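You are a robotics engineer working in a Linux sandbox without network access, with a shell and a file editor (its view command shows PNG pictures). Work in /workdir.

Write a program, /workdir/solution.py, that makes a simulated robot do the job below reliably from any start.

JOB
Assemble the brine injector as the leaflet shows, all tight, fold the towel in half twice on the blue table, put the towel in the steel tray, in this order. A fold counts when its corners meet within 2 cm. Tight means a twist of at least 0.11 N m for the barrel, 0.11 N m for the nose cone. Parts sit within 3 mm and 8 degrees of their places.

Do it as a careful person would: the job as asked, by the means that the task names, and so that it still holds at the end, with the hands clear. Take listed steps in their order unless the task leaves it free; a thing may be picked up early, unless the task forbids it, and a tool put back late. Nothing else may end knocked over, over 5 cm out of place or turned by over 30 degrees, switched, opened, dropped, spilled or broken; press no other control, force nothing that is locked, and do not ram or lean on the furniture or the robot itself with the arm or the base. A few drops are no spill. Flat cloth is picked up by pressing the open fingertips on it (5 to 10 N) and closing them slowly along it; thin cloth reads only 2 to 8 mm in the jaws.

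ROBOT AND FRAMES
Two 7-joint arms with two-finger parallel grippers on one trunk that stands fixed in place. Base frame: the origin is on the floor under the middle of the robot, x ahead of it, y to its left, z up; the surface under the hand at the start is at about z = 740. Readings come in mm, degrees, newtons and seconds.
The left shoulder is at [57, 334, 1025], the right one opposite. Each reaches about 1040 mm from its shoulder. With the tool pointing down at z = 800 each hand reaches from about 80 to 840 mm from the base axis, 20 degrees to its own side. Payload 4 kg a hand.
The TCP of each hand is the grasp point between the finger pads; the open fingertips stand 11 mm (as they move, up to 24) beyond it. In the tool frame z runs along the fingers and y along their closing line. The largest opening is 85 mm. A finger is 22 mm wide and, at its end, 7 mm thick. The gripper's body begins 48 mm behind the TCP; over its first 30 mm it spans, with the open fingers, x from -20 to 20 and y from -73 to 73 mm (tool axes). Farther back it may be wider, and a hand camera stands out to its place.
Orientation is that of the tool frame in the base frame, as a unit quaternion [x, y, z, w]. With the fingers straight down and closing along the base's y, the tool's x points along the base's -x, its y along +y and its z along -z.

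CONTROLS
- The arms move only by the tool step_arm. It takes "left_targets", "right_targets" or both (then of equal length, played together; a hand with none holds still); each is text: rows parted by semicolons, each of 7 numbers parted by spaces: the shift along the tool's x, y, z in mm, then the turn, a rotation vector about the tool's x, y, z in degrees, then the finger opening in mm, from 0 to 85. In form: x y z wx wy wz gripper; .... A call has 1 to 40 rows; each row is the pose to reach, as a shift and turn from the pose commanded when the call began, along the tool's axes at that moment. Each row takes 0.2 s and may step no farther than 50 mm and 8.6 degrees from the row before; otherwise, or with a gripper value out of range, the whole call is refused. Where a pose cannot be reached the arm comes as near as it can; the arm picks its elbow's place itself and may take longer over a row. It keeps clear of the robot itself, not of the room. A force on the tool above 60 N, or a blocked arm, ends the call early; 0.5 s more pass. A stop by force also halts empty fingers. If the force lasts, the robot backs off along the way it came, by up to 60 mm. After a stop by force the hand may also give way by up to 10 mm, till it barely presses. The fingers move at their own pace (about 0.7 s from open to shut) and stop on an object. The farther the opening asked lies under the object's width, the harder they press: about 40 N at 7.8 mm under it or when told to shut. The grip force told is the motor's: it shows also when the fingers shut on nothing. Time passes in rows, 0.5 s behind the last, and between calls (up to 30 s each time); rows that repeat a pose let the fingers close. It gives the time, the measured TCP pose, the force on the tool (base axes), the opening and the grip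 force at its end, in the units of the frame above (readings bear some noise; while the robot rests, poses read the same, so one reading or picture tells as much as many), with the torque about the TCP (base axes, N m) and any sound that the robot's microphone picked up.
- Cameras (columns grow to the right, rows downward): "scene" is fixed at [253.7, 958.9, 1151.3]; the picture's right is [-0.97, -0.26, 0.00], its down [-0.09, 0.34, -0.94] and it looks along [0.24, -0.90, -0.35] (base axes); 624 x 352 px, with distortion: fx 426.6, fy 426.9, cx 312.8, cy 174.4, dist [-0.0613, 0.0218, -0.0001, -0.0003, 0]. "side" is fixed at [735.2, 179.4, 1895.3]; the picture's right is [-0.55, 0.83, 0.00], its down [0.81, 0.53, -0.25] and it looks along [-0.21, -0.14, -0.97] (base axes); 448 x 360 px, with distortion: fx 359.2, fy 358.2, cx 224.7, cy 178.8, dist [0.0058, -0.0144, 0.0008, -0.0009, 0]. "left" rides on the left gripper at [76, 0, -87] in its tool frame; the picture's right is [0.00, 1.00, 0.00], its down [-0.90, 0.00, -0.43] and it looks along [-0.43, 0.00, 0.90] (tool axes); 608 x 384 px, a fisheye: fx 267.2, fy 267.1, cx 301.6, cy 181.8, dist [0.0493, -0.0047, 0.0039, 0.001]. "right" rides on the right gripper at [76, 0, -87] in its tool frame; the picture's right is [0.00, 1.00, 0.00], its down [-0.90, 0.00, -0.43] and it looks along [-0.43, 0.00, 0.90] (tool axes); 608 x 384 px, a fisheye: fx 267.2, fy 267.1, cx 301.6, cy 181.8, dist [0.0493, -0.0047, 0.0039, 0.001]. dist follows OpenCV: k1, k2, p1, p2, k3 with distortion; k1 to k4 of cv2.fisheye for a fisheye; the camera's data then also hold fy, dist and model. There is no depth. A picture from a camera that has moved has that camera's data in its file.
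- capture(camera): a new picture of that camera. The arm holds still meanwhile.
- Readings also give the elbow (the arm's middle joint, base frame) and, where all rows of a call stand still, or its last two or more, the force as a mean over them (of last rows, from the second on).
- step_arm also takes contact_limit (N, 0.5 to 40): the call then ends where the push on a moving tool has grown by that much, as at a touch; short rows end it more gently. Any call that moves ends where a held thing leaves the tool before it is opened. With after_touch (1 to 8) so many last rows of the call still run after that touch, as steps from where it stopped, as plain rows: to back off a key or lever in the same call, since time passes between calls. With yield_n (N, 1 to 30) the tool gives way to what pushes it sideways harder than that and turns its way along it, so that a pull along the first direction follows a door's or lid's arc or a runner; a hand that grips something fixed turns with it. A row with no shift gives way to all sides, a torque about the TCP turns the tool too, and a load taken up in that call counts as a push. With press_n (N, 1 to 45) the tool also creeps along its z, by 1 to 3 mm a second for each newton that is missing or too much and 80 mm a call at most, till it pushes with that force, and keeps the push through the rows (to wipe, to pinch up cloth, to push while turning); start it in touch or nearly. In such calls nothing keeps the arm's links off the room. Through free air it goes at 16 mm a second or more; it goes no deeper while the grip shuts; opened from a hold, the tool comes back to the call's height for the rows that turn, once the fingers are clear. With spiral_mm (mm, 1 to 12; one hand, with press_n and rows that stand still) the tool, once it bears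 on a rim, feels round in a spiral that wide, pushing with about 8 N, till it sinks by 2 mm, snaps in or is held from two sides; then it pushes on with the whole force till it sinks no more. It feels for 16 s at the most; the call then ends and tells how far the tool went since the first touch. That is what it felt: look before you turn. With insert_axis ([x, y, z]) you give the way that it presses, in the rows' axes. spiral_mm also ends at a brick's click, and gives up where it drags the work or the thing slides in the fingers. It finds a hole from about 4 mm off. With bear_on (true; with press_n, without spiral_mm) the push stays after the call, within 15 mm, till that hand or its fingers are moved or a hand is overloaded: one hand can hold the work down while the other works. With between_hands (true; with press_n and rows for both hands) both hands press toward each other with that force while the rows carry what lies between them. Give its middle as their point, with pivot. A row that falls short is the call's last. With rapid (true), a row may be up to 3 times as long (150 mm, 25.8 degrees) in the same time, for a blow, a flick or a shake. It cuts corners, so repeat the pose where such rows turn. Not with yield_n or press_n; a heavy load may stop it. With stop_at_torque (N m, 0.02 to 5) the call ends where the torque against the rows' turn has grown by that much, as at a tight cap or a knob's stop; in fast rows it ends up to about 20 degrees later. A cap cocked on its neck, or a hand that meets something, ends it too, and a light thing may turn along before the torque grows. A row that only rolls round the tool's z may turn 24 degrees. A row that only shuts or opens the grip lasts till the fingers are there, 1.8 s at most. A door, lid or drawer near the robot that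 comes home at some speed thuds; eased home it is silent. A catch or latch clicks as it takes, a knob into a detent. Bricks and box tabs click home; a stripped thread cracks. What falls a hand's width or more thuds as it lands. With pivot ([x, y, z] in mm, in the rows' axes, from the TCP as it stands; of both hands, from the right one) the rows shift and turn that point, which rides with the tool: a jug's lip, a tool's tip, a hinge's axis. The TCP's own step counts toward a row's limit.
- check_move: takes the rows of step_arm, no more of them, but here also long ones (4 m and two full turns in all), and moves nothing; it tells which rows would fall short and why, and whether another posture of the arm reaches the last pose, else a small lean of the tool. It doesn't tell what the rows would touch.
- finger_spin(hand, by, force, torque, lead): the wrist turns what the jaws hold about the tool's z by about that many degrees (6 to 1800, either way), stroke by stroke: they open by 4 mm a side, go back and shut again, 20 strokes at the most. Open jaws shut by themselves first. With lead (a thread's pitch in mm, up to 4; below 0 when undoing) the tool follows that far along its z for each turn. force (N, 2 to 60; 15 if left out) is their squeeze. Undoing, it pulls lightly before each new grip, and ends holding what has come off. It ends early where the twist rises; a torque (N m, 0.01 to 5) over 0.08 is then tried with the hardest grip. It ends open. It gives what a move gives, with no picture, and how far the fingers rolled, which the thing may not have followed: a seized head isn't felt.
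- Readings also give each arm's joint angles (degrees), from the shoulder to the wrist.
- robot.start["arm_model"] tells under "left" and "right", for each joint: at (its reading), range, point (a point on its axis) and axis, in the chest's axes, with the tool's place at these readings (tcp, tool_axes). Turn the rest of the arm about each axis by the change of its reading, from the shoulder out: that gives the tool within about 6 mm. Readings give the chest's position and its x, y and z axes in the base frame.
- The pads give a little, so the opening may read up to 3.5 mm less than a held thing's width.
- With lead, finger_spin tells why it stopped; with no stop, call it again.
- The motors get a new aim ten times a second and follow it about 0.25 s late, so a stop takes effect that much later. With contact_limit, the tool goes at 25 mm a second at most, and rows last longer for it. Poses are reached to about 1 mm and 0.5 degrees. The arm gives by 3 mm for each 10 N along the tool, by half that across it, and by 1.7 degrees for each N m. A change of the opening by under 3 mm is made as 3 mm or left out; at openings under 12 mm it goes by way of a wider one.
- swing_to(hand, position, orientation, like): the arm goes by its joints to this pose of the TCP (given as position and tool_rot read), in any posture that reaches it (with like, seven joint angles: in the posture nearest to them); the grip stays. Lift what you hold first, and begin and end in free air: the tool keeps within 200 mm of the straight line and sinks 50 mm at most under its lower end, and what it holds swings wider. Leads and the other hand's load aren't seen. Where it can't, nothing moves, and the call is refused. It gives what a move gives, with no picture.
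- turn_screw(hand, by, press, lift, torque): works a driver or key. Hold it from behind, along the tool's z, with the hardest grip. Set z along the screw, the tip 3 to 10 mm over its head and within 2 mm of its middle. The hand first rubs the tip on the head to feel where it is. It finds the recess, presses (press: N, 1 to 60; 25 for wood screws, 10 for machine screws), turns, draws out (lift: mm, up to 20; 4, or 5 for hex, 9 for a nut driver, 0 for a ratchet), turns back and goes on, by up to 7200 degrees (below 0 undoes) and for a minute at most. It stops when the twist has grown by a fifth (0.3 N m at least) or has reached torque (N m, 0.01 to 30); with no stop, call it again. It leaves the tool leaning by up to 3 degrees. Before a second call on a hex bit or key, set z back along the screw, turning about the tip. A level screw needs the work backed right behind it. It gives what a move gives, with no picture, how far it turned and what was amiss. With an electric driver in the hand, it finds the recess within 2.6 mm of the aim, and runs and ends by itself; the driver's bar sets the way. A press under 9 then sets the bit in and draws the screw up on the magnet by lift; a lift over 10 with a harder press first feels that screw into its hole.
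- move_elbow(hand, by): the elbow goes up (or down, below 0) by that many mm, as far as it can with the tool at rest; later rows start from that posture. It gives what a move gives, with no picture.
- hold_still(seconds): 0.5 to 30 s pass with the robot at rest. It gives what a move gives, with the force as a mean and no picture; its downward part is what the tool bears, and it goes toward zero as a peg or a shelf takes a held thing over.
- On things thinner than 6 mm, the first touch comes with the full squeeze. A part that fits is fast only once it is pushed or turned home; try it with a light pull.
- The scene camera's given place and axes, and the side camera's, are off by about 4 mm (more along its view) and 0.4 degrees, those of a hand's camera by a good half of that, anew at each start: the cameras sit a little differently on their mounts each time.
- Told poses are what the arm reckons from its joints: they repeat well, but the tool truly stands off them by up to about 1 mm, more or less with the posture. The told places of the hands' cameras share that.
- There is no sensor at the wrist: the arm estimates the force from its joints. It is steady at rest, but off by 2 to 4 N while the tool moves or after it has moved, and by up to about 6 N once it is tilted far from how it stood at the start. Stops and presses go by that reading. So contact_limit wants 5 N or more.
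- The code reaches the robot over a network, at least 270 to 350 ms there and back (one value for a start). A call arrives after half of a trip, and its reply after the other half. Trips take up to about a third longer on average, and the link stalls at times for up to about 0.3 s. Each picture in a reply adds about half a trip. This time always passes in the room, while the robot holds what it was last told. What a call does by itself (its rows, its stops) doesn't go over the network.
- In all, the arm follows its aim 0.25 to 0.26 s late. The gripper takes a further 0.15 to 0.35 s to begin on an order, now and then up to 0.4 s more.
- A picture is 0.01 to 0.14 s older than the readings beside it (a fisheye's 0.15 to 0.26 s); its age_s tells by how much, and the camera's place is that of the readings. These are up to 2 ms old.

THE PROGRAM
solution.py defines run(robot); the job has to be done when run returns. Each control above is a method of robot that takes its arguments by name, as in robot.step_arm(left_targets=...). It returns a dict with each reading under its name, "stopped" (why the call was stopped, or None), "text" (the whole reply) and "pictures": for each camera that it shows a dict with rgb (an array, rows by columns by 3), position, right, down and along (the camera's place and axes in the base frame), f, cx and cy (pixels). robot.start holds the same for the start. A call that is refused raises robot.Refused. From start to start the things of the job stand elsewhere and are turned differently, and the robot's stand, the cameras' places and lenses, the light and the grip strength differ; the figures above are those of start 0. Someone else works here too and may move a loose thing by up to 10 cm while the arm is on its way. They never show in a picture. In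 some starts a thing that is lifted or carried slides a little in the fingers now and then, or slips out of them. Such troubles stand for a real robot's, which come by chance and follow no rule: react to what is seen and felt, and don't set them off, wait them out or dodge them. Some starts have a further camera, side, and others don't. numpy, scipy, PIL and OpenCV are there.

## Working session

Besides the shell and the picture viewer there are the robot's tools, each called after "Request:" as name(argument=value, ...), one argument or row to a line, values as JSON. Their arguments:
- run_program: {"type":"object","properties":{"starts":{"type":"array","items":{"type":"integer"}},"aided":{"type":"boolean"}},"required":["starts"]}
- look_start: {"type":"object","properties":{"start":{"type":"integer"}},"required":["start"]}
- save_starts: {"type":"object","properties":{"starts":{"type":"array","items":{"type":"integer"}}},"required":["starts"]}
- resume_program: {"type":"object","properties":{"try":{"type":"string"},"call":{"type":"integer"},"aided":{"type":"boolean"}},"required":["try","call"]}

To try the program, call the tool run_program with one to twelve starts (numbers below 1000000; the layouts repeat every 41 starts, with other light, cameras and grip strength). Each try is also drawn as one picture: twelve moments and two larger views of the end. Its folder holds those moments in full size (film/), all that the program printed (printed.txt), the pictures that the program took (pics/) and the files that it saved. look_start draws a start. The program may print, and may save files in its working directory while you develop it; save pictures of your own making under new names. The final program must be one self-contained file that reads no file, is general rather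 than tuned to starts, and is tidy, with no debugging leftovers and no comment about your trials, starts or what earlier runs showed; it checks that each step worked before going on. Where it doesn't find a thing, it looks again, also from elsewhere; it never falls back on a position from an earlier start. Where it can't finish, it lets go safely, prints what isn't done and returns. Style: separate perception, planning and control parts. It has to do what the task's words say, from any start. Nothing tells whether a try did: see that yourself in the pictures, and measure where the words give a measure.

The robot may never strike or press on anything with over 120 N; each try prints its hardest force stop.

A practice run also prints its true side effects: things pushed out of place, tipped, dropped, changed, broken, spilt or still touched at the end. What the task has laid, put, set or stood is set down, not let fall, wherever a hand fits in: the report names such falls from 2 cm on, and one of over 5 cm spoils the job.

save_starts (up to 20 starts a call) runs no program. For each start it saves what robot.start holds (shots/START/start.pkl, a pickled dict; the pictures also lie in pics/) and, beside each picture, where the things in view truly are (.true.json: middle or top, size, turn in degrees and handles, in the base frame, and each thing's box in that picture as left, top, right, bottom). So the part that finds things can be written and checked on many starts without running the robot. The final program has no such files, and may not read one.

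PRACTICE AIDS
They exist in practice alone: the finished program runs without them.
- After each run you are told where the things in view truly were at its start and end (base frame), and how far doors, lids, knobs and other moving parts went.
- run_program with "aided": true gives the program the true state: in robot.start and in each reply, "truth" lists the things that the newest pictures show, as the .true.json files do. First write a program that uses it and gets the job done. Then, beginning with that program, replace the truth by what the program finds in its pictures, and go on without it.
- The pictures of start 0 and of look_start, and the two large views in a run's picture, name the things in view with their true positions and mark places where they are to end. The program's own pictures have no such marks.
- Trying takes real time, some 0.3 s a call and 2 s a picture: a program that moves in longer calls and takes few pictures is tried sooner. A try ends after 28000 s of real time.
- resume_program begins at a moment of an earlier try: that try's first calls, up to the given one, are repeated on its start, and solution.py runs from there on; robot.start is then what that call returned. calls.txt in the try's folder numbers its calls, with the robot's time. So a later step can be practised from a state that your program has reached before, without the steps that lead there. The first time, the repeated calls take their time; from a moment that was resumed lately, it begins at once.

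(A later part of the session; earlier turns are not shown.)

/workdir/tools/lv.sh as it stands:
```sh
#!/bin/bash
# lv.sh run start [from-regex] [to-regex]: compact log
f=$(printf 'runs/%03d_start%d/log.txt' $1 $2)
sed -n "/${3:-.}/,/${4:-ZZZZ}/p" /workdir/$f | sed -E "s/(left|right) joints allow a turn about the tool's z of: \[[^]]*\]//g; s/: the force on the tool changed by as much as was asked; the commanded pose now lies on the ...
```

```bash
cd /workdir; tools/lv.sh 21 186 | tail -n 120 | cut -c1-260
```

```text
 #139 v023_right_plunger-align.pkl
HELD plunger [682.6 169.2 891.6] [-0. 0. 1.] change [-1. 1. -0.5] [-0.1 -0.1 0.2] off [-1.3 1.1 -9.1] known [0.68, 0.68, 0.97, 0.97] cpu 0.3 truth [681.0, 169.0, 893.0] t0 y-90 z[833.0, 952.0]
MOUTH [681.4 170.3 823. ]
 #140 t=329.2 l [680.7 171.1 941.7] F[0.6 0.7 1. ] w8.2 cl6.25 rows 3 q0 
 bottom [681.6 169.9 88.8] 
 #141 t=330.8 l [680.4 171.5 938.5] F[0.7 0.9 0.5] w8.2 cl6.25 rows 3 q0 
 bottom [681.3 170.3 85.6] 
 #142 t=333.2 l [680.4 171.4 931. ] F[0.6 1.2 1.4] w8.2 cl6.0 rows 8 q1 
 bottom [681.3 170.2 78.1] 
 #143 t=335.7 l [680.3 171.5 898.3] F[-1.3 0.8 2.3] w0.0 cl7.5 rows 13 q4 stopped in row 9 (left hand): the held thing left the tool; the commanded pose is now the measured one 
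 #144 t=338.6 l [680.3 171.5 898.2] F[-1.3 0.8 2.4] w21.1 rows 6 q0 
 #145 t=340.9 l [679.9 171.1 953.6] F[ 0.5 1.3 -2.1] w21.1 rows 7 q8 
 #146 v024_left_plunger-done.pkl
 #147 v025_right_plunger-done.pkl
SEATED plunger [681.3 169.7 11.6] rise -0.4 sup 0.31 truth [680.0, 159.0, 816.0] t13 y-90 z[752.0, 880.0]
 #149 t=345.6 l [675.2 134. 873.2] F[-0.8 0.2 -0.2] w25.4 rows 6 q15 
 #150 v026_left_plunger-done.pkl
 #151 v027_right_plunger-done.pkl
SEATED plunger [681.2 170.1 11.9] rise -0.1 sup 0.27 truth [680.0, 159.0, 816.0] t13 y-90 z[752.0, 880.0]
PRINT At the plunger: the plunger is not on its seat
HUNT plunger [675.2 134. 873.2] truth [680.0, 159.0, 816.0] t13 y-90 z[752.0, 880.0]
 #153 t=351.0 l [624.2 134.8 931.6] F[ 1.1 1.1 -0.9] w85.0 rows 11 q71 
 #154 v028_left_plunger-hunt.pkl
SEARCH plunger [681.7 170.6 811.5] 0.46 cpu 2.0 truth [680.0, 159.0, 816.0] t13 y-90 z[752.0, 880.0]
STEP cpu 0.9 left plunger seat (180, 0) hold [ 0. 0. 115.6] costs [0. 0. 0.] open 21.0 21.0 pick z [ 0. 0. -1.] place z [ 0. -0. -1.]
 #156 t=357.1 l [681.4 170.4 920.6] F[-1.3 -0.5 0.2] w21.1 rows 3 q27 
 #157 t=359.8 l [683.1 170.3 892.8] F[0. 0.9 2. ] w20.7 cl8 rows 9 q3 stopped in row 8 (left hand) TOUCH 
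 #158 t=360.9 l [681.4 170.4 893. ] F[1. 1. 0.7] w20.7 rows 1 q0 
 #159 t=363.2 l [680.5 170.6 945.8] F[-0.7 1.3 -1.9] w20.7 rows 7 q7 
PRINT At the plunger: the hand got no hold of the plunger
STEP cpu 0.9 left plunger seat (180, 0) hold [ 0. 0. 115.6] costs [0. 0. 0.] open 21.0 21.0 pick z [ 0. 0. -1.] place z [ 0. -0. -1.]
 #161 t=365.9 l [681.2 170.8 920.4] F[-1. 1.7 -0.3] w20.7 rows 2 q3 
 #162 t=368.5 l [681.7 170.4 892.8] F[0.7 1.2 0.5] w20.7 cl8 rows 9 q4 stopped in row 9 (left hand) TOUCH 
 #163 t=369.6 l [681.2 170.9 892.8] F[ 0.7 0.8 -0.3] w21.1 rows 1 q0 
 #164 t=371.9 l [680.5 170.9 945.5] F[-0.8 -0.5 -0.7] w20.7 rows 7 q7 
PRINT At the plunger: the hand got no hold of the plunger
STEP cpu 0.9 left plunger seat (180, 0) hold [ 0. 0. 115.6] costs [0. 0. 0.] open 21.0 21.0 pick z [ 0. 0. -1.] place z [ 0. -0. -1.]
 #166 t=374.6 l [681.6 171.2 920.5] F[-0.1 0.4 0.8] w20.7 rows 2 q2 
 #167 t=377.2 l [682.5 170.6 893. ] F[0.4 0.3 2.2] w20.7 cl8 rows 9 q4 stopped in row 8 (left hand) TOUCH 
 #168 t=378.3 l [681.5 171. 893.1] F[0.6 0.1 1.8] w20.7 rows 1 q0 
 #169 t=380.6 l [681.1 171. 945.9] F[-0.1 -0.1 -0.7] w20.7 rows 7 q7 
PRINT At the plunger: the hand got no hold of the plunger
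STEP cpu 1.0 left plunger seat (180, 0) hold [ 0. 0. 115.6] costs [0. 0. 0.] open 21.0 21.0 pick z [ 0. 0. -1.] place z [ 0. -0. -1.]
 #171 t=383.4 l [681.2 170.9 920.3] F[ 0.5 1.6 -0.5] w20.7 rows 2 q3 
 #172 t=385.8 l [681.7 170.1 892.9] F[0.2 2. 1.2] w20.7 cl8 rows 9 q3 stopped in row 7 (left hand) TOUCH 
 #173 t=386.8 l [681.7 170. 893. ] F[0.1 1.9 0.9] w20.7 rows 1 q0 
 #174 t=389.1 l [682.2 170.4 945.6] F[-0.3 0.2 -1.7] w20.7 rows 7 q7 
PRINT At the plunger: the hand got no hold of the plunger
STEP cpu 0.9 left plunger seat (180, 0) hold [ 0. 0. 115.6] costs [0. 0. 0.] open 21.0 21.0 pick z [ 0. 0. -1.] place z [ 0. -0. -1.]
 #176 t=391.8 l [681. 171. 920.1] F[-0.6 -0.1 1.5] w20.7 rows 2 q4 
 #177 t=394.4 l [681.7 170.5 892.8] F[0.7 0.4 2.8] w20.7 cl8 rows 9 q4 stopped in row 8 (left hand) TOUCH 
 #178 t=395.5 l [681.4 171.4 892.7] F[1.1 0. 2.3] w20.7 rows 1 q0 
 #179 t=397.8 l [680.8 171. 945.6] F[-1.1 1.1 -0.9] w20.7 rows 7 q7 
PRINT At the plunger: the hand got no hold of the plunger
STEP cpu 0.9 left plunger seat (180, 0) hold [ 0. 0. 115.6] costs [0. 0. 0.] open 21.0 21.0 pick z [ 0. 0. -1.] place z [ 0. -0. -1.]
 #181 t=400.4 l [681.6 170.1 920.6] F[-0.6 1.7 -0.2] w20.7 rows 2 q2 
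 #182 t=402.9 l [682.2 170.6 892.9] F[0.1 0.7 1.2] w20.7 cl8 rows 9 q4 stopped in row 8 (left hand) TOUCH 
 #183 t=404.0 l [681.8 170.7 892.8] F[0.5 0.5 1. ] w21.1 rows 1 q0 
 #184 t=406.3 l [681.6 170.7 945.9] F[ 0.2 0.6 -1.8] w20.7 rows 7 q7 
PRINT At the plunger: the hand got no hold of the plunger
STEP cpu 0.9 left plunger seat (180, 0) hold [ 0. 0. 115.6] costs [0. 0. 0.] open 21.0 21.0 pick z [ 0. 0. -1.] place z [ 0. -0. -1.]
 #186 t=408.8 l [680.9 171.3 920.1] F[-0.1 -0.3 -0.7] w20.7 rows 2 q4 
 #187 t=411.4 l [681.3 170.6 892.7] F[0.2 1.3 1. ] w20.7 cl8 rows 9 q3 stopped in row 8 (left hand) TOUCH 
 #188 t=412.5 l [681.3 170.5 892.7] F[0.2 1.4 1. ] w20.7 rows 1 q0 
 #189 t=414.8 l [681.6 170.4 945.4] F[ 1.7 1. -1.1] w20.7 rows 7 q7 
PRINT At the plunger: the hand got no hold of the plunger
STEP cpu 0.9 left plunger seat (180, 0) hold [ 0. 0. 115.6] costs [0. 0. 0.] open 21.0 21.0 pick z [ 0. 0. -1.] place z [ 0. -0. -1.]
 #191 t=417.4 l [681.9 170.8 920.5] F[ 1.5 -0.1 0.6] w20.7 rows 2 q4 
 #192 t=420.1 l [682.1 170.6 892.9] F[0.9 0.7 0.3] w20.7 cl8 rows 9 q4 stopped in row 9 (left hand) TOUCH 
 #193 t=421.2 l [681.9 170.5 892.9] F[0.7 0.8 0.4] w20.7 rows 1 q0 
 #194 t=423.4 l [681.6 170.6 945.5] F[-1.1 -0.6 -0.4] w20.7 rows 7 q7 
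PRINT At the plunger: the hand got no hold of the plunger
STEP cpu 0.9 left plunger seat (180, 0) hold [ 0. 0. 115.6] costs [0. 0. 0.] open 21.0 21.0 pick z [ 0. 0. -1.] place z [ 0. -0. -1.]
 #196 t=426.2 l [681.4 171. 920. ] F[-0.4 0.3 0. ] w20.7 rows 2 q2 
 #197 t=428.9 l [681.7 170.9 892.6] F[-0.5 0.3 0.1] w20.7 cl8 rows 9 q4 stopped in row 8 (left hand) TOUCH 
 #198 t=430.0 l [681.7 170.6 892.6] F[-0.4 0.2 -0.3] w20.7 rows 1 q0 
 #199 t=432.3 l [682.3 170.7 945.6] F[ 0.4 1.5 -1.7] w20.7 rows 7 q7 
PRINT At the plunger: the hand got no hold of the plunger
STEP cpu 0.9 left plunger seat (180, 0) hold [ 0. 0. 115.6] costs [0. 0. 0.] open 21.0 21.0 pick z [ 0. 0. -1.] place z [ 0. -0. -1.]
 #201 t=435.1 l [681.1 170.7 920.7] F[ 0.2 -0.1 0.1] w20.7 rows 2 q4 
 #202 t=437.9 l [682.1 170.8 892.8] F[ 0.7 2.7 -0.4] w21.1 cl8 rows 10 q4 stopped in row 10 (left hand) TOUCH 
 #203 t=438.9 l [682.2 170.7 892.8] F[ 0.7 2.7 -0.8] w20.7 rows 1 q0 
 #204 t=441.2 l [681.4 170. 945.4] F[-0.5 1. -1.3] w20.7 rows 7 q8 
PRINT At the plunger: the hand got no hold of the plunger
STEP cpu 0.9 left plunger seat (180, 0) hold [ 0. 0. 115.6] costs [0. 0. 0.] open 21.0 21.0 pick z [ 0. 0. -1.] place z [ 0. -0. -1.]
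 #206 t=443.8 l [681.2 170.6 920.7] F[ 1. 1.5 -0.5] w20.7 rows 2 q4 
 #207 t=446.3 l [681.9 170.6 892.8] F[-0.1 1.9 2.6] w20.7 cl8 rows 10 q3 stopped in row 8 (left hand) TOUCH 
 #208 t=447.4 l [681.9 170.5 892.8] F[-0.2 1.8 2.5] w20.7 rows 1 q0 
 #209 t=449.7 l [681.4 170.8 945.8] F[ 1.1 1.4 -0.5] w20.7 rows 7 q7 
PRINT At the plunger: the hand got no hold of the plunger
STEP cpu 0.9 left plunger seat (180, 0) hold [ 0. 0. 115.6] costs [0. 0. 0.] open 21.0 21.0 pick z [ 0. 0. -1.] place z [ 0. -0. -1.]
 #211 t=452.2 l [681.5 169.8 920.2] F[ 0.3 -1. -0.8] w20.7 rows 2 q3 
 #212 t=454.9 l [681.9 170.8 892.6] F[ 0.2 -0.2 0.5] w20.7 cl8 rows 9 q4 stopped in row 8 (left hand) TOUCH 
 #213 t=456.0 l [681.9 170.7 892.6] F[ 0.4 0. -0.1] w20.7 rows 1 q0 
 #214 t=458.2 l [681.6 169.9 945.3] F[ 0.6 1.3 -2.4] w20.7 rows 7 q7 
PRINT At the plunger: the hand got no hold of the plunger
FAIL Traceback (most recent call last):
 File "solution.py", line 3377, in guarded
 try: job()
 ~~~^^
 File "solution.py", line 3405, in job
 assembly_only(rig, scout); print('assembled at %.0f' % rig.reply['t'])
 ~~~~~~~~~~~~~^^^^^^^^^^^^
 File "solution.py", line 3388, in assembly_only
 scout.survey(); Assembly(rig, scout).run()
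 ~~~~~~~~~~~~~~~~~~~~~~~~^^
 File "solution.py", line 2740, in run
 self.persist(part, "seat")
 ~~~~~~~~~~~~^^^^^^^^^^^^^^
 File "solution.py", line 3322, in new
 r = old(*a, **k); CPU[0] = time.process_time() - t0
 File "solution.py", line 2757, in persist
 raise Failure(f"the {part.name} could not be fitted")
<run_path>.Failure: the plunger could not be fitted

PRINT FAIL <run_path>.Failure: the plunger could not be fitted
 #215 t=463.5 l [ 681.9 170.1 1050. ] F[ 0.1 -0.3 -1.3] w20.7 cl10 rows 22 q23 
 #216 t=470.3 r [498.5 121.7 919.5] F[-5.3 0.7 3.8] w85.0 cl10 rows 22 q48 
END t=470 cpu 110
WALL 1197
```

```bash
cd /workdir; cat src/k_assembly.py
```

```text
# ---------------------------------------------------------------------------
# Control: the injector
# ---------------------------------------------------------------------------

class Assembly:
    """Builds the injector part by part. The left hand works; the right one lends its camera."""

    HOVER = 9.0  # over its mouth, where a held part is looked at
    TORQUE, LEAD = 0.2, 1.5

    def __init__(self, rig, scout):
        self.rig, self.scout, self.things = rig, scout, rig.things
        self.hand, self.helper = rig.arms
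        self.loose = list(PARTS)

    def run(self):
        for part in PARTS:
            if level_under(self.things[part.name].middle, self.things) > TABLE_Z + 11:
                self.persist(part, "aside")
        for part in PARTS:
            self.persist(part, "seat")
            self.loose.remove(part)

    def persist(self, part, aim):
        """Move things till this part has been put on its seat, or aside."""
        for _ in itertools.islice(self.rig.attempts(), 14):
            try:
                step = self.approach(part, aim == "seat")
                self.carry_out(step)
                if (step.part, step.kind) == (part, aim):
                    return
            except Trouble as trouble:
                if any(arm.load for arm in self.rig.arms):
                    raise
                print(f"At the {part.name}: {trouble}")
                if isinstance(trouble, (Bump, Blocked)):
                    self.rig.let_go()
        raise Failure(f"the {part.name} could not be fitted")

    def reach(self, arm, stop, opening, ahead):
        """Go to a (pose, joints); the helper gives way where it has to, its camera still turned to the stand."""
        poses, costs = self.rig.aside(self.rig.other(arm), stop[0].p)
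        if arm is self.hand:
            places = lattice((-60, -120), (-300, -380, -460), (210, 280), (-75, -90, -105, -120))
            poses = [Pose(self.things["stand"].pose.p + place[:3], down(place[3], -65)) for place in places] + poses
            costs = np.append(np.abs(places - places[1]).sum(1) / 150, costs + 5)
        self.rig.lead(arm, [stop], opening, (poses, costs), ahead, stay=True)

    def next_step(self, part, final):
        for missing in self.loose:
            if missing.name not in self.things:
                self.scout.hunt(missing, self.hand.pose.p)
        for arm in self.rig.arms:
            step = plan_step(self.rig.planner, arm, part, self.loose, final and arm is self.hand)
            if step:
                return step
        part.caution = 0.0
        self.scout.reconsider(part, self.hand)
        raise Trouble(f"no hand can get at the {part.name}")

    def approach(self, part, final):
        """Plan the next step, and bring the hand in front of what it is to move, as just seen."""
        near_views = {}
        for attempt in range(6):
            step = self.next_step(part, final)
            threaded = threaded_by(step.part, step.pick.part, self.things["stand"]) > 5
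            if step.part not in near_views and not threaded:
                near_views[step.part] = self.scout.close_look(step.arm, step.part, step.pick.back)
            self.reach(step.arm, step.pick.stops[1], step.pick.opening, step.pick.stops)
            if threaded:
                return step
            if not self.scout.confirm(step.part, [near_views[step.part], self.rig.look(step.arm)]):
                del near_views[step.part]
                continue
            planned, step.pick.part = step.pick.part, matched(step.part, step.pick.part, self.things[step.part.name].pose)
            middles = [pose @ step.part.shape.middle for pose in (planned, step.pick.part)]
            turned = planned.gap(step.pick.part)[1]
            if norm(middles[1] - middles[0]) < 3.5 + attempt / 2 and turned < 7 + 3 * attempt:
                return step
            step.part.ends_known |= bool(step.part.bore and attempt and turned > 120)
        raise Trouble(f"the {part.name} does not stay in its place")

    def carry_out(self, step):
        if step.kind == "push":
            return self.push_along(step)
        self.take(step)
        try:
            return self.fit(step.part, step.place) if step.kind == "seat" else self.set_down(step, step.place)
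        except Trouble:
            self.put_back(step)
            raise

    def put_back(self, step):
        """Set a part that is still held down in a free place, or else where it was."""
        rig, arm = self.rig, step.arm
        for attempt in range(3):
            with contextlib.suppress(Trouble):
                if arm.load:
                    rig.feel(arm, arm.pose.shifted(25 * Z), 5, 10)
                    rest = attempt != 1 and self.access_now(arm, step.pick.hold, rest_station(rig.planner, arm, step.part))
                    self.set_down(step, rest or step.pick)

    def push_along(self, step):
        rig, arm, shift = self.rig, step.arm, step.place.part.p - step.pick.part.p
        if rig.creep(arm, step.pick.tool) and norm(arm.pose.p - step.pick.tool.p) > 3:
            rig.line(arm, step.pick.back, step=10)
            raise Trouble(f"the fingers did not get behind the {step.part.name}")
        rig.feel(arm, arm.pose.shifted(shift + 4 * unit(shift)), 2.5, 12)
        self.things[step.part.name] = step.part.at(step.place.part)
        clear = arm.pose.shifted(-3 * unit(shift))
        rig.line(arm, clear, clear.shifted(step.place.lift * Z), step=10)

    def take(self, step):
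        rig, arm, pick = self.rig, step.arm, step.pick
        if norm(arm.pose.p - pick.back.p) > 2:
            rig.line(arm, pick.back, rest=0)
        if not rig.creep(arm, pick.tool) or norm(arm.pose.p - pick.tool.p) < 3:
            rig.set_opening(arm, 0)
            if -4 < arm.width - pick.hold.width < 3:
                del self.things[step.part.name]
                step.part.caution = 0.0
                arm.load = step.part.at(pick.hold.tool.inverse())
                rig.line(arm, arm.pose.shifted(pick.lift * Z), step=8, rest=0)
                return
        self.release(arm, pick)
        step.part.caution = (step.part.caution + 1.5) % 6
        raise Trouble(f"the hand got no hold of the {step.part.name}")

    def release(self, arm, access):
        arm.load = None
        self.rig.set_opening(arm, access.opening, 4)
        self.rig.line(arm, arm.pose @ Pose(-access.hold.backoff * Z), step=10)

    def set_down(self, step, place):
        self.reach(step.arm, place.stops[2], 0, place.stops)
        self.rig.creep(step.arm, place.tool.shifted(-5 * Z), 12)
        self.things[step.part.name] = step.part.at(place.part)
        self.release(step.arm, place)

    @staticmethod
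    def access_now(arm, hold, station):
        """The access to a station with the hold that the hand truly has, or None."""
        accesses, _ = plan_transfer([dataclasses.replace(hold, tool=arm.load.pose.inverse())], [station])
        return accesses and accesses[0]

    def watch_places(self, part, place, variety):
        """Poses from which the helper sees a part enter, as square to the working hand's view as can be."""
        held = place.part.shifted((part.depth + self.HOVER) * Z)
        tool = held @ place.hold.tool
        places = lattice((235, 275, 320), range(-165, -14, 15), (-85, -72, -60, -45))
        poses = [viewpoint(held.p, distance, down(*angles), 15) for distance, *angles in places]
        points = held.p + np.concatenate([5 * Lathe.CIRCLE[::12] + level * Z for level in (-18, -9, 0, 5)])
        screens = [Body(hand_shape(place.hold.width), tool), self.things["stand"], self.things["leaflet"]]
        own = unit((tool @ CAMERA.p - held.p) * [1, 1, 0])
        costs = [8 * unseen(points, pose, screens) + 5 * (unit((pose.p - held.p) * [1, 1, 0]) @ own) ** 2 for pose in poses]
        return poses, costs + places @ vec(1 / 50, 0, 1 / 30) + variety * self.rig.chance.random(len(poses))

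    def stand_views(self, part, pose):
        return StandViews([self.rig.look(arm) for arm in self.rig.arms], self.things, part, pose)

    def fit(self, part, place):
        """Put the held part on its seat and make it fast."""
        rig, hand, clicks = self.rig, self.hand, self.rig.clicks
        for attempt in range(2 if part.sheer or part.bore else 4):
            rig.lead(hand, place.stops[2:], 0, self.watch_places(part, place, attempt), place.stops)
            seat = seat_pose(part, self.things["stand"])
            with contextlib.suppress(Slip):
                mouth = self.line_up(part, place)
                if mouth is None:
                    place = self.access_now(hand, place.hold, seat_station(rig.planner, hand, part))
                    if place is None:
                        raise Trouble(f"the {part.name} has slid too far in the fingers")
                    continue
                seat = mouth.shifted((part.seat - part.entry) * Z)
                if not self.insert(part, mouth):
                    continue
                if part.joint == "push":
                    self.press(clicks)
            break
        else:
            if part.bore and mouth:
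                part.ends_known, hand.load = True, part.at(upended(part, hand.load.pose))
            raise Trouble(f"the {part.name} does not go on")
        slipped = hand.load is None
        self.release(hand, place)
        if part.joint == "loose" or (slipped and rig.clicks == clicks):
            self.check(part, seat)
        if part.joint == "screw":
            self.screw(part, seat)
        if part.joint == "push" and rig.clicks == clicks:
            self.press_down(part, seat, clicks)
        if part.joint != "loose":
            self.check(part, seat)

    def bring(self, pose, step, limit=6.0):
        """Move the held part to a pose; tells whether something was touched on the way."""
        return self.rig.feel(self.hand, pose @ self.hand.load.pose.inverse(), step, limit)

    def held_pose(self):
        return self.hand.pose @ self.hand.load.pose

    def line_up(self, part, place):
        """Bring the held part close over what takes it. Returns the pose in which it enters, or None if it has slid."""
        hand, mouth = self.hand, place.part.shifted(part.depth * Z)
        for _ in range(3):
            if self.bring(mouth.shifted(self.HOVER * Z), 5, 8):
                self.rig.line(hand, hand.pose.shifted(self.HOVER * Z))
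            seen = self.stand_views(part, self.held_pose())
            held = seen.held(self.held_pose(), hand.pose)
            hand.load, mouth = part.at(hand.pose.inverse() @ held.pose), Pose(seen.mouth(), mouth.R)
            if max(place.hold.tool.gap(hand.load.pose.inverse())) > 5:
                return None
            if norm((mouth.p - held.pose.p)[:2]) < 2.5 and mouth.gap(held.pose)[1] < 2.5:
                break
        return mouth

    def insert(self, part, mouth):
        """Lower the held part through its mouth on to its seat; tells whether it got there. If not, it is lifted out."""
        home = mouth.p[2] - part.depth + part.leeway
        legs = [(5.5, 1.5), (2.5, 1.5), (-5, 1), (17 - part.depth, 4), (-part.depth - 10 * (not part.slide), 1.2)]
        while legs and mouth:
            goal, step = mouth.shifted(legs[0][0] * Z), legs[0][1]
            if goal.p[2] > self.held_pose().p[2] - 1 or not self.bring(goal, step, 5.5 + step / 2):
                del legs[0]
            elif self.held_pose().p[2] < home:
                break
            else:
                rim, mouth = mouth, self.feel_for_way(part, mouth)
        if self.held_pose().p[2] < home:
            return True
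        self.rig.line(self.hand, self.hand.pose.shifted(((mouth or rim).p[2] + self.HOVER - self.held_pose().p[2]) * Z), step=5)
        return False

    def feel_for_way(self, part, mouth):
        """Get the held part past where it has caught. Returns the mouth as it was felt, or None."""
        rig, hand, caught = self.rig, self.hand, self.held_pose().p[2]
        if not part.probes:
            rig.play({hand: [(hand.aim, 0)] * 2}, press_n=8, spiral_mm=3.5, insert_axis=(-hand.pose.R[2]).tolist())
            return Pose(vec(*self.held_pose().p[:2], mouth.p[2]), mouth.R) if self.held_pose().p[2] < caught - 2 else None
        for probe in part.probes:
            tried = mouth.shifted(self.things["stand"].pose.R @ vec(*probe, 0))
            tool = tried.shifted((caught - mouth.p[2]) * Z) @ hand.load.pose.inverse()
            rig.line(hand, hand.aim.shifted(2.5 * Z), tool.shifted(2.5 * Z), step=3, rest=0)
            rig.feel(hand, tool.shifted(-7 * Z), 1.2)
            if self.held_pose().p[2] < caught - 3.5:
                return tried
        return None

    def press(self, clicks):
        """Press down ever harder till a click is heard, or the hand sinks without one."""
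        start = self.hand.pose.p[2]
        for stroke in (10, 4, 4, 4, 3):
            if self.rig.clicks > clicks or self.hand.pose.p[2] < start - 6:
                return
            self.rig.line(self.hand, self.hand.aim.shifted(-stroke * Z), step=1.2, rest=0, contact_limit=30)

    def press_down(self, part, seat, clicks):
        """Press a part home with the fingertips on it."""
        self.things[part.name] = part.at(seat)
        access = plan_press(self.rig.planner, self.hand, part, seat)
        if access:
            self.reach(self.hand, access.stops[2], access.hold.width, access.stops)
            self.rig.creep(self.hand, access.tool.shifted(-8 * Z), 18)
            self.press(clicks)
            if access.hold.width:
                self.rig.set_opening(self.hand, access.hold.width + 10)
            self.rig.line(self.hand, access.over, step=8)
            self.rig.line(self.hand, access.over)
        if self.rig.clicks == clicks:
            print(f"The {part.name} did not click")

    def screw(self, part, seat):
        """Take a part that sits on its thread from above, and turn it till it is tight."""
        rig, hand = self.rig, self.hand
        self.things[part.name] = part.at(seat.shifted(2 * Z))
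        access, turned = plan_spin(rig.planner, hand, part, self.things[part.name].pose), 0.0
        if access is None:
            raise Failure(f"the hand can't get over the {part.name}")
        rolls = [(access.tool @ Pose(np.zeros(3), turn(Z, roll)), access.joints[0]) for roll in range(0, 360, 45)]
        rig.lead(hand, access.stops[1:2], access.opening, self.watch_places(part, access, 0), rolls, stay=True)
        rig.creep(hand, access.tool)
        for _ in range(7):
            rolled, stopped = self.spin(max(900 - turned, 90), self.TORQUE)
            turned += rolled
            if stopped and turned < 300:
                self.spin(-turned - 120, 0.5)
                turned = 0.0
            elif rolled < 20 if stopped else turned > 860:
                break
        rig.line(hand, hand.pose.shifted(access.hold.backoff * Z).turned(from_rotvec(access.lean)), step=10)
        if not stopped or not turned:
            if part.either_way_up:
                part.ends_known, self.things[part.name] = True, part.at(upended(part, seat))
            raise Trouble(f"the thread of the {part.name} does not take")

    def spin(self, angle, torque):
        """Turn what lies between the fingers. Returns by how much, and whether the twist rose to this torque."""
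        stopped = self.rig.call("finger_spin", hand=self.hand.name, by=angle, force=20, torque=torque, lead=math.copysign(self.LEAD, angle))
        self.hand.opening, self.hand.aim = min(self.hand.width, 85), self.hand.pose
        return float(re.search(r"fingers rolled: -?([\d.]+)", self.rig.reply["text"])[1]), "twist" in str(stopped)

    def check(self, part, seat):
        """See that a part lies on its seat; in doubt, look again from nearer by."""
        self.things[part.name] = part.at(seat)
        for closer in (False, True):
            views = [self.scout.close_look(self.hand, part, self.hand.pose) if closer else self.rig.look(self.hand)]
            body, support = StandViews(views + [self.rig.look(self.helper)], self.things, part, seat).seated(seat)
            if support > 0.33 and body.pose.p[2] < seat.p[2] + (3 if part.joint == "loose" else 5):
                self.things[part.name] = part.at(body.pose)
                return
        self.things[part.name] = part.at(body.pose)
        if support <= 0.33:
            del self.things[part.name]
        raise Trouble(f"the {part.name} is not on its seat")
```

```bash
cd /workdir; tools/lv.sh 21 186 0 140 | tail -n 70 | cut -c1-240
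```

```text
 #177 t=394.4 l [681.7 170.5 892.8] F[0.7 0.4 2.8] w20.7 cl8 rows 9 q4 stopped in row 8 (left hand) TOUCH 
 #178 t=395.5 l [681.4 171.4 892.7] F[1.1 0. 2.3] w20.7 rows 1 q0 
 #179 t=397.8 l [680.8 171. 945.6] F[-1.1 1.1 -0.9] w20.7 rows 7 q7 
PRINT At the plunger: the hand got no hold of the plunger
STEP cpu 0.9 left plunger seat (180, 0) hold [ 0. 0. 115.6] costs [0. 0. 0.] open 21.0 21.0 pick z [ 0. 0. -1.] place z [ 0. -0. -1.]
 #181 t=400.4 l [681.6 170.1 920.6] F[-0.6 1.7 -0.2] w20.7 rows 2 q2 
 #182 t=402.9 l [682.2 170.6 892.9] F[0.1 0.7 1.2] w20.7 cl8 rows 9 q4 stopped in row 8 (left hand) TOUCH 
 #183 t=404.0 l [681.8 170.7 892.8] F[0.5 0.5 1. ] w21.1 rows 1 q0 
 #184 t=406.3 l [681.6 170.7 945.9] F[ 0.2 0.6 -1.8] w20.7 rows 7 q7 
PRINT At the plunger: the hand got no hold of the plunger
STEP cpu 0.9 left plunger seat (180, 0) hold [ 0. 0. 115.6] costs [0. 0. 0.] open 21.0 21.0 pick z [ 0. 0. -1.] place z [ 0. -0. -1.]
 #186 t=408.8 l [680.9 171.3 920.1] F[-0.1 -0.3 -0.7] w20.7 rows 2 q4 
 #187 t=411.4 l [681.3 170.6 892.7] F[0.2 1.3 1. ] w20.7 cl8 rows 9 q3 stopped in row 8 (left hand) TOUCH 
 #188 t=412.5 l [681.3 170.5 892.7] F[0.2 1.4 1. ] w20.7 rows 1 q0 
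 #189 t=414.8 l [681.6 170.4 945.4] F[ 1.7 1. -1.1] w20.7 rows 7 q7 
PRINT At the plunger: the hand got no hold of the plunger
STEP cpu 0.9 left plunger seat (180, 0) hold [ 0. 0. 115.6] costs [0. 0. 0.] open 21.0 21.0 pick z [ 0. 0. -1.] place z [ 0. -0. -1.]
 #191 t=417.4 l [681.9 170.8 920.5] F[ 1.5 -0.1 0.6] w20.7 rows 2 q4 
 #192 t=420.1 l [682.1 170.6 892.9] F[0.9 0.7 0.3] w20.7 cl8 rows 9 q4 stopped in row 9 (left hand) TOUCH 
 #193 t=421.2 l [681.9 170.5 892.9] F[0.7 0.8 0.4] w20.7 rows 1 q0 
 #194 t=423.4 l [681.6 170.6 945.5] F[-1.1 -0.6 -0.4] w20.7 rows 7 q7 
PRINT At the plunger: the hand got no hold of the plunger
STEP cpu 0.9 left plunger seat (180, 0) hold [ 0. 0. 115.6] costs [0. 0. 0.] open 21.0 21.0 pick z [ 0. 0. -1.] place z [ 0. -0. -1.]
 #196 t=426.2 l [681.4 171. 920. ] F[-0.4 0.3 0. ] w20.7 rows 2 q2 
 #197 t=428.9 l [681.7 170.9 892.6] F[-0.5 0.3 0.1] w20.7 cl8 rows 9 q4 stopped in row 8 (left hand) TOUCH 
 #198 t=430.0 l [681.7 170.6 892.6] F[-0.4 0.2 -0.3] w20.7 rows 1 q0 
 #199 t=432.3 l [682.3 170.7 945.6] F[ 0.4 1.5 -1.7] w20.7 rows 7 q7 
PRINT At the plunger: the hand got no hold of the plunger
STEP cpu 0.9 left plunger seat (180, 0) hold [ 0. 0. 115.6] costs [0. 0. 0.] open 21.0 21.0 pick z [ 0. 0. -1.] place z [ 0. -0. -1.]
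 #201 t=435.1 l [681.1 170.7 920.7] F[ 0.2 -0.1 0.1] w20.7 rows 2 q4 
 #202 t=437.9 l [682.1 170.8 892.8] F[ 0.7 2.7 -0.4] w21.1 cl8 rows 10 q4 stopped in row 10 (left hand) TOUCH 
 #203 t=438.9 l [682.2 170.7 892.8] F[ 0.7 2.7 -0.8] w20.7 rows 1 q0 
 #204 t=441.2 l [681.4 170. 945.4] F[-0.5 1. -1.3] w20.7 rows 7 q8 
PRINT At the plunger: the hand got no hold of the plunger
STEP cpu 0.9 left plunger seat (180, 0) hold [ 0. 0. 115.6] costs [0. 0. 0.] open 21.0 21.0 pick z [ 0. 0. -1.] place z [ 0. -0. -1.]
 #206 t=443.8 l [681.2 170.6 920.7] F[ 1. 1.5 -0.5] w20.7 rows 2 q4 
 #207 t=446.3 l [681.9 170.6 892.8] F[-0.1 1.9 2.6] w20.7 cl8 rows 10 q3 stopped in row 8 (left hand) TOUCH 
 #208 t=447.4 l [681.9 170.5 892.8] F[-0.2 1.8 2.5] w20.7 rows 1 q0 
 #209 t=449.7 l [681.4 170.8 945.8] F[ 1.1 1.4 -0.5] w20.7 rows 7 q7 
PRINT At the plunger: the hand got no hold of the plunger
STEP cpu 0.9 left plunger seat (180, 0) hold [ 0. 0. 115.6] costs [0. 0. 0.] open 21.0 21.0 pick z [ 0. 0. -1.] place z [ 0. -0. -1.]
 #211 t=452.2 l [681.5 169.8 920.2] F[ 0.3 -1. -0.8] w20.7 rows 2 q3 
 #212 t=454.9 l [681.9 170.8 892.6] F[ 0.2 -0.2 0.5] w20.7 cl8 rows 9 q4 stopped in row 8 (left hand) TOUCH 
 #213 t=456.0 l [681.9 170.7 892.6] F[ 0.4 0. -0.1] w20.7 rows 1 q0 
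 #214 t=458.2 l [681.6 169.9 945.3] F[ 0.6 1.3 -2.4] w20.7 rows 7 q7 
PRINT At the plunger: the hand got no hold of the plunger
FAIL Traceback (most recent call last):
 File "solution.py", line 3377, in guarded
 try: job()
 ~~~^^
 File "solution.py", line 3405, in job
 assembly_only(rig, scout); print('assembled at %.0f' % rig.reply['t'])
 ~~~~~~~~~~~~~^^^^^^^^^^^^
 File "solution.py", line 3388, in assembly_only
 scout.survey(); Assembly(rig, scout).run()
 ~~~~~~~~~~~~~~~~~~~~~~~~^^
 File "solution.py", line 2740, in run
 self.persist(part, "seat")
 ~~~~~~~~~~~~^^^^^^^^^^^^^^
 File "solution.py", line 3322, in new
 r = old(*a, **k); CPU[0] = time.process_time() - t0
 File "solution.py", line 2757, in persist
 raise Failure(f"the {part.name} could not be fitted")
<run_path>.Failure: the plunger could not be fitted

PRINT FAIL <run_path>.Failure: the plunger could not be fitted
 #215 t=463.5 l [ 681.9 170.1 1050. ] F[ 0.1 -0.3 -1.3] w20.7 cl10 rows 22 q23 
 #216 t=470.3 r [498.5 121.7 919.5] F[-5.3 0.7 3.8] w85.0 cl10 rows 22 q48 
END t=470 cpu 110
WALL 1197
```

```bash
cd /workdir; tools/lv.sh 21 189 | grep -v '^ bottom' | grep -n -E 'PRINT|SEATED|HELD|STEP|MOUTH|spin|stopped' | tail -n 70 | cut -c1-240
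```

```text
77: #53 t=132.1 l [579. 267.9 881.3] F[0.1 0. 0. ] w7.9 cl6.0 rows 8 q0 stopped in row 8 (left hand) TOUCH 
79: #55 t=135.5 l [578.5 272.8 881.9] F[-0.4 0.1 0.5] w7.9 cl6.0 rows 9 q0 stopped in row 6 (left hand) TOUCH 
88:HELD plunger [578.7 270.6 884.1] [0. 0. 1.] change [0.7 0. 7.1] [-0.1 -0.7 -0.6] off [ 0.6 -0.1 -1.6] known [0.72, 0.72, 0.91, 0.91] cpu 2.8 truth [580.0, 271.0, 888.0] t0 y-91 z[829.0, 948.0]
89:MOUTH None
94:HELD plunger [576.5 270. 893.2] [-0. -0. 1.] change [ 1.6 1.1 -1.9] [-0.1 -0.2 -0.3] off [ 1.9 0.1 -10.7] known [0.61, 0.61, 0.92, 0.92] cpu 2.6 truth [578.0, 270.0, 896.0] t1 y89 z[836.0, 955.0]
95:MOUTH [578.5 270.2 823. ]
100: #72 t=176.4 l [582.1 270.3 869.9] F[-1.2 0.3 0.6] w7.9 cl6.1 rows 23 q2 stopped in row 20 (left hand) TOUCH 
106:SEATED plunger [578.2 270. 10.2] rise -1.8 sup 0.49 truth [580.0, 269.0, 811.0] t0 y90 z[752.0, 871.0]
108:STEP cpu 0.9 left dose collar seat (0, -12) hold [ 3.4 0. 30.1] costs [1.2 0.3 1.4] open 34.0 34.0 pick z [ 0.1 -0.2 -1. ] place z [-0. -0.2 -1. ]
125:HELD dose collar [576.9 269.8 888. ] [0. 0. 1.] change [ 1. 1.6 -0.8] [-0.1 -0.1 -0. ] off [ 1.4 -0. -11.6] known [0.74, 0.73, 0.79, 0.95] cpu 0.2 truth [579.0, 269.0, 887.0] t0 y117 z[880.0, 894.0]
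126:MOUTH [578.3 269.7 869.3]
137:SEATED dose collar [578.3 270.5 25.1] rise -1.3 sup 0.83 truth [580.0, 270.0, 775.0] t0 y105 z[768.0, 782.0]
139:STEP cpu 0.8 left return spring seat (0, 0) hold [ 0. 0. 40.6] costs [0.4 0. 3. ] open 26.5 26.5 pick z [-0. 0.1 -1. ] place z [-0. -0. -1.]
154:HELD return spring [578.5 270.5 893.5] [ 0. -0. 1.] change [0. 0. 0.] [-0. 0. 0.] off [ 0.2 -0.8 -10. ] known [0.79, 0.65, 0.64, 0.75] cpu 0.0 truth [579.0, 271.0, 894.0] t0 y-30 z[880.0, 908.0]
155:MOUTH [578.7 269.7 869.5]
166:SEATED return spring [578.8 269.8 40.8] rise 0.4 sup 0.65 truth [579.0, 270.0, 796.0] t0 y-26 z[782.0, 810.0]
168:STEP cpu 3.5 left winged cap seat (90, 0) hold [ 0. 0. 25.2] costs [2.3 1.2 0. ] open 49.0 49.0 pick z [-0. 0. -1.] place z [-0. -0. -1.]
184:HELD winged cap [576.2 269.7 887. ] [ 0. -0. 1.] change [0.3 1.5 0. ] [-0.2 -0.3 0.4] off [ 2.1 0.5 -10.3] known [0.57, 0.6, 0.42, 0.92] cpu 0.2 truth [578.0, 270.0, 887.0] t3 y90 z[877.0, 897.0]
185:MOUTH [578.3 270.2 869.2]
190: #148 t=330.9 l [580. 270.7 835.7] F[-1.8 0. 1.1] w36.1 cl6.1 rows 23 q1 stopped in row 16 (left hand) TOUCH 
196:SEATED winged cap [578.6 271.6 67.7] rise -0.5 sup 0.79 truth [580.0, 271.0, 817.0] t0 y90 z[810.0, 825.0]
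198:STEP cpu 0.4 left piston seat (0, 12) hold [-4. 0. 27.] costs [0.6 0.4 0. ] open 39.0 39.0 pick z [ 0. -0.1 -1. ] place z [-0.2 0. -1. ]
204:STEP cpu 0.2 left piston seat (0, 0) hold [ 0. 0. 28.6] costs [0.4 0.4 0. ] open 39.0 39.0 pick z [ 0. -0. -1.] place z [-0. -0. -1.]
217:HELD piston [578.4 270. 889.2] [0. 0. 1.] change [-0.3 0.9 -0.2] [-0. -0.1 -0. ] off [ 0.1 0.3 -10. ] known [0.76, 0.41, 0.18, 0.78] cpu 0.2 truth [580.0, 271.0, 890.0] t1 y125 z[880.0, 899.0]
218:MOUTH [578.5 270.3 869.7]
222: #174 t=377.7 l [579.7 271. 889. ] F[-1.7 0. 2.5] w25.5 cl6.1 rows 15 q0 stopped in row 9 (left hand) TOUCH 
231:SEATED piston [578.8 270.1 119.3] rise 1.7 sup 0.97 truth [580.0, 271.0, 868.0] t0 y128 z[859.0, 878.0]
233:STEP cpu 0.6 left barrel seat (0, 55) hold [-12.7 0. 68.9] costs [1.4 1.3 1.7] open 46.0 46.0 pick z [ 0.5 -0.4 -0.8] place z [ 0.6 0.5 -0.6]
249:HELD barrel [579. 270.2 925.6] [0. 0. 1.] change [ 0.6 -0. 0.4] [ 0.1 0.3 -0.2] off [ 0.2 -0.1 -7.2] known [0.92, 0.67, 0.98, 0.51] cpu 2.1 truth [580.0, 271.0, 926.0] t180 y-147 z[886.0, 966.0]
250:MOUTH [579.1 270. 878.4]
255: #201 t=438.9 l [569.6 261.9 885.7] F[-3.2 -0.7 -2.1] w32.8 cl6.1 rows 23 q3 stopped in row 20 (left hand) TOUCH 
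262: #208 finger_spin t=519.2 l [578.9 271.2 893.9] F[-1.5 0.6 -0.4] w50.4 {'by': 900.0, 'force': 20, 'torque': 0.2, 'lead': 1.5} q167 fingers rolled: 900.0 strokes: 6 
263:SPIN (900.0, False) {'stopped': None, 't': 519.2, 'fingers rolled': 900.0, 'strokes': 6}
265:PRINT At the barrel: the thread of the barrel does not take
266:STEP cpu 0.5 left barrel seat (0, 90) hold [-15.6 0. 47. ] costs [2.3 1.5 1.7] open 46.0 46.0 pick z [-0.1 -1. 0. ] place z [ 0.8 0.6 -0. ]
277:HELD barrel [578. 269.9 928.9] [0. 0. 1.] change [-2.4 -0. -1.1] [ 0. 0.5 -0.2] off [ 1.2 0.4 -10.7] known [0.88, 0.64, 0.95, 0.0] cpu 2.1 truth [579.0, 270.0, 929.0] t0 y-87 z[889.0, 969.0]
278:MOUTH [578.9 270. 878.1]
283: #225 t=563.5 l [567.8 261. 864. ] F[-2.2 -1.9 -1.7] w32.3 cl6.1 rows 23 q2 stopped in row 17 (left hand) TOUCH 
295: #236 finger_spin t=643.3 l [580. 269.4 891.7] F[-0.5 -0.4 0.3] w50.4 {'by': 900.0, 'force': 20, 'torque': 0.2, 'lead': 1.5} q124 fingers rolled: 701.0 strokes: 6 stopped: the twist at the wrist rose to the torque asked for 
296:SPIN (701.0, True) {'stopped': 'the twist at the wrist rose to the torque asked for', 't': 643.3, 'fingers rolled': 701.0, 'strokes': 6}
297: #237 finger_spin t=656.2 l [579.8 269.3 891.7] F[ 0.4 -0.1 -0.1] w50.4 {'by': 199.0, 'force': 20, 'torque': 0.2, 'lead': 1.5} q10 fingers rolled: 2.0 strokes: 2 stopped: the twist at the wrist rose to the torque asked for 
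298:SPIN (2.0, True) {'stopped': 'the twist at the wrist rose to the torque asked for', 't': 656.2, 'fingers rolled': 2.0, 'strokes': 2}
302:SEATED barrel [579. 271.4 74.9] rise -2.3 sup 0.74 truth [580.0, 271.0, 856.0] t0 y-86 z[816.0, 896.0]
304:STEP cpu 0.7 left nose cone seat (0, 0) hold [ 0. 0. 26.9] costs [0.4 0.3 1.7] open 54.0 54.0 pick z [-0. -0. -1.] place z [-0. -0. -1.]
323:HELD nose cone [578.2 269.9 921.9] [-0. -0. 1.] change [-0.7 0.3 -0.2] [0. 0.1 0. ] off [ 0.8 0.7 -10.6] known [0.61, 0.65, 0.85, 0.88] cpu 0.2 truth [579.0, 270.0, 922.0] t0 y93 z[906.0, 939.0]
324:MOUTH [579. 270.6 895.3]
328: #263 t=705.9 l [579.8 271. 913.4] F[-1. 0.4 1.7] w40.7 cl6.1 rows 15 q0 stopped in row 5 (left hand) TOUCH 
335: #270 finger_spin t=778.1 l [579.5 269.7 902.5] F[-1.4 0.3 -0.1] w60.1 {'by': 900.0, 'force': 20, 'torque': 0.2, 'lead': 1.5} q117 fingers rolled: 701.0 strokes: 6 stopped: the twist at the wrist rose to the torque asked for 
336:SPIN (701.0, True) {'stopped': 'the twist at the wrist rose to the torque asked for', 't': 778.1, 'fingers rolled': 701.0, 'strokes': 6}
337: #271 finger_spin t=791.3 l [579.8 269.7 902.6] F[-0.3 -0.2 0.3] w60.5 {'by': 199.0, 'force': 20, 'torque': 0.2, 'lead': 1.5} q7 fingers rolled: 2.0 strokes: 2 stopped: the twist at the wrist rose to the torque asked for 
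338:SPIN (2.0, True) {'stopped': 'the twist at the wrist rose to the torque asked for', 't': 791.3, 'fingers rolled': 2.0, 'strokes': 2}
342:SEATED nose cone [578.9 270.7 143.1] rise -0.2 sup 0.93 truth [580.0, 270.0, 900.0] t0 y94 z[884.0, 916.0]
344:STEP cpu 0.6 left needle seat (0, 0) hold [ 0. 0. 30.1] costs [0.4 0. 1.6] open 27.0 27.0 pick z [-0. 0. -1.] place z [-0. -0. -1.]
356: #287 t=819.0 l [578.8 271.1 980.5] F[-1.1 0.3 -2.3] w4.0 cl8 rows 6 q0 stopped in row 3 (left hand) TOUCH 
360:HELD needle [578.4 270.7 990.3] [-0. 0. 1.] change [0. 0. 0.] [ 0. -0. 0.] off [ 0.4 -0.2 -44.1] known [0.82, 0.54, 0.83, 0.87] cpu 1.6 truth [579.0, 271.0, 949.0] t0 y-112 z[917.0, 980.0]
361:MOUTH [579. 270.3 915.2]
362: #291 t=826.0 l [579.1 270.4 980.4] F[-1.5 0.5 1.5] w4.0 cl6.25 rows 26 q1 stopped in row 10 (left hand) TOUCH 
374:HELD needle [578.3 270.1 958.3] [-0. -0. 1.] change [0. 0. 0.] [ 0. 0. -0.] off [ 0.6 0. -11.8] known [0.73, 0.58, 0.95, 0.88] cpu 1.5 truth [580.0, 270.0, 938.0] t0 y-116 z[907.0, 969.0]
375:MOUTH [579. 270.2 915.5]
376: #303 t=856.6 l [579.4 270. 957.5] F[-1.9 -0.5 -1.3] w4.0 cl6.25 rows 4 q0 stopped in row 4 (left hand) TOUCH 
388:HELD needle [578.6 270.3 957.5] [ 0. -0. 1.] change [0. 0. 0.] [-0. 0. 0.] off [ 0.6 -0.1 -11.1] known [0.73, 0.57, 0.97, 0.87] cpu 1.5 truth [580.0, 271.0, 938.0] t0 y-116 z[907.0, 969.0]
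389:MOUTH [579.2 270.3 915.4]
390: #315 t=886.5 l [579.1 270.2 956.4] F[-1.5 -0.6 -0.5] w4.0 cl6.25 rows 4 q0 stopped in row 4 (left hand) TOUCH 
402:HELD needle [578.5 270.5 957. ] [ 0. -0. 1.] change [0. 0. 0.] [-0. -0. 0.] off [ 0.5 -0.1 -10.3] known [0.73, 0.63, 0.96, 0.88] cpu 1.6 truth [580.0, 271.0, 938.0] t0 y-115 z[907.0, 969.0]
403:MOUTH [578.9 270.4 915.7]
404: #327 t=917.2 l [579.5 270.3 955.7] F[-1.3 -1.3 -0.7] w4.0 cl6.25 rows 4 q0 stopped in row 4 (left hand) TOUCH 
411: #332 t=944.0 l [487. 177.3 975.7] F[-1.4 -0.4 0.9] w0.0 rows 29 q100 stopped in row 17 (left hand): the held thing left the tool; the commanded pose is now the measured one 
412:PRINT At the needle: the needle does not go on
455:STEP cpu 4.4 left needle push () hold [-30.4 21.9 -6.2] costs [0. 6.2 6.2] open 0.0 0.0 pick z [ 0. 0. -1.] place z [ 0. 0. -1.]
493:PRINT time up at 1080
```

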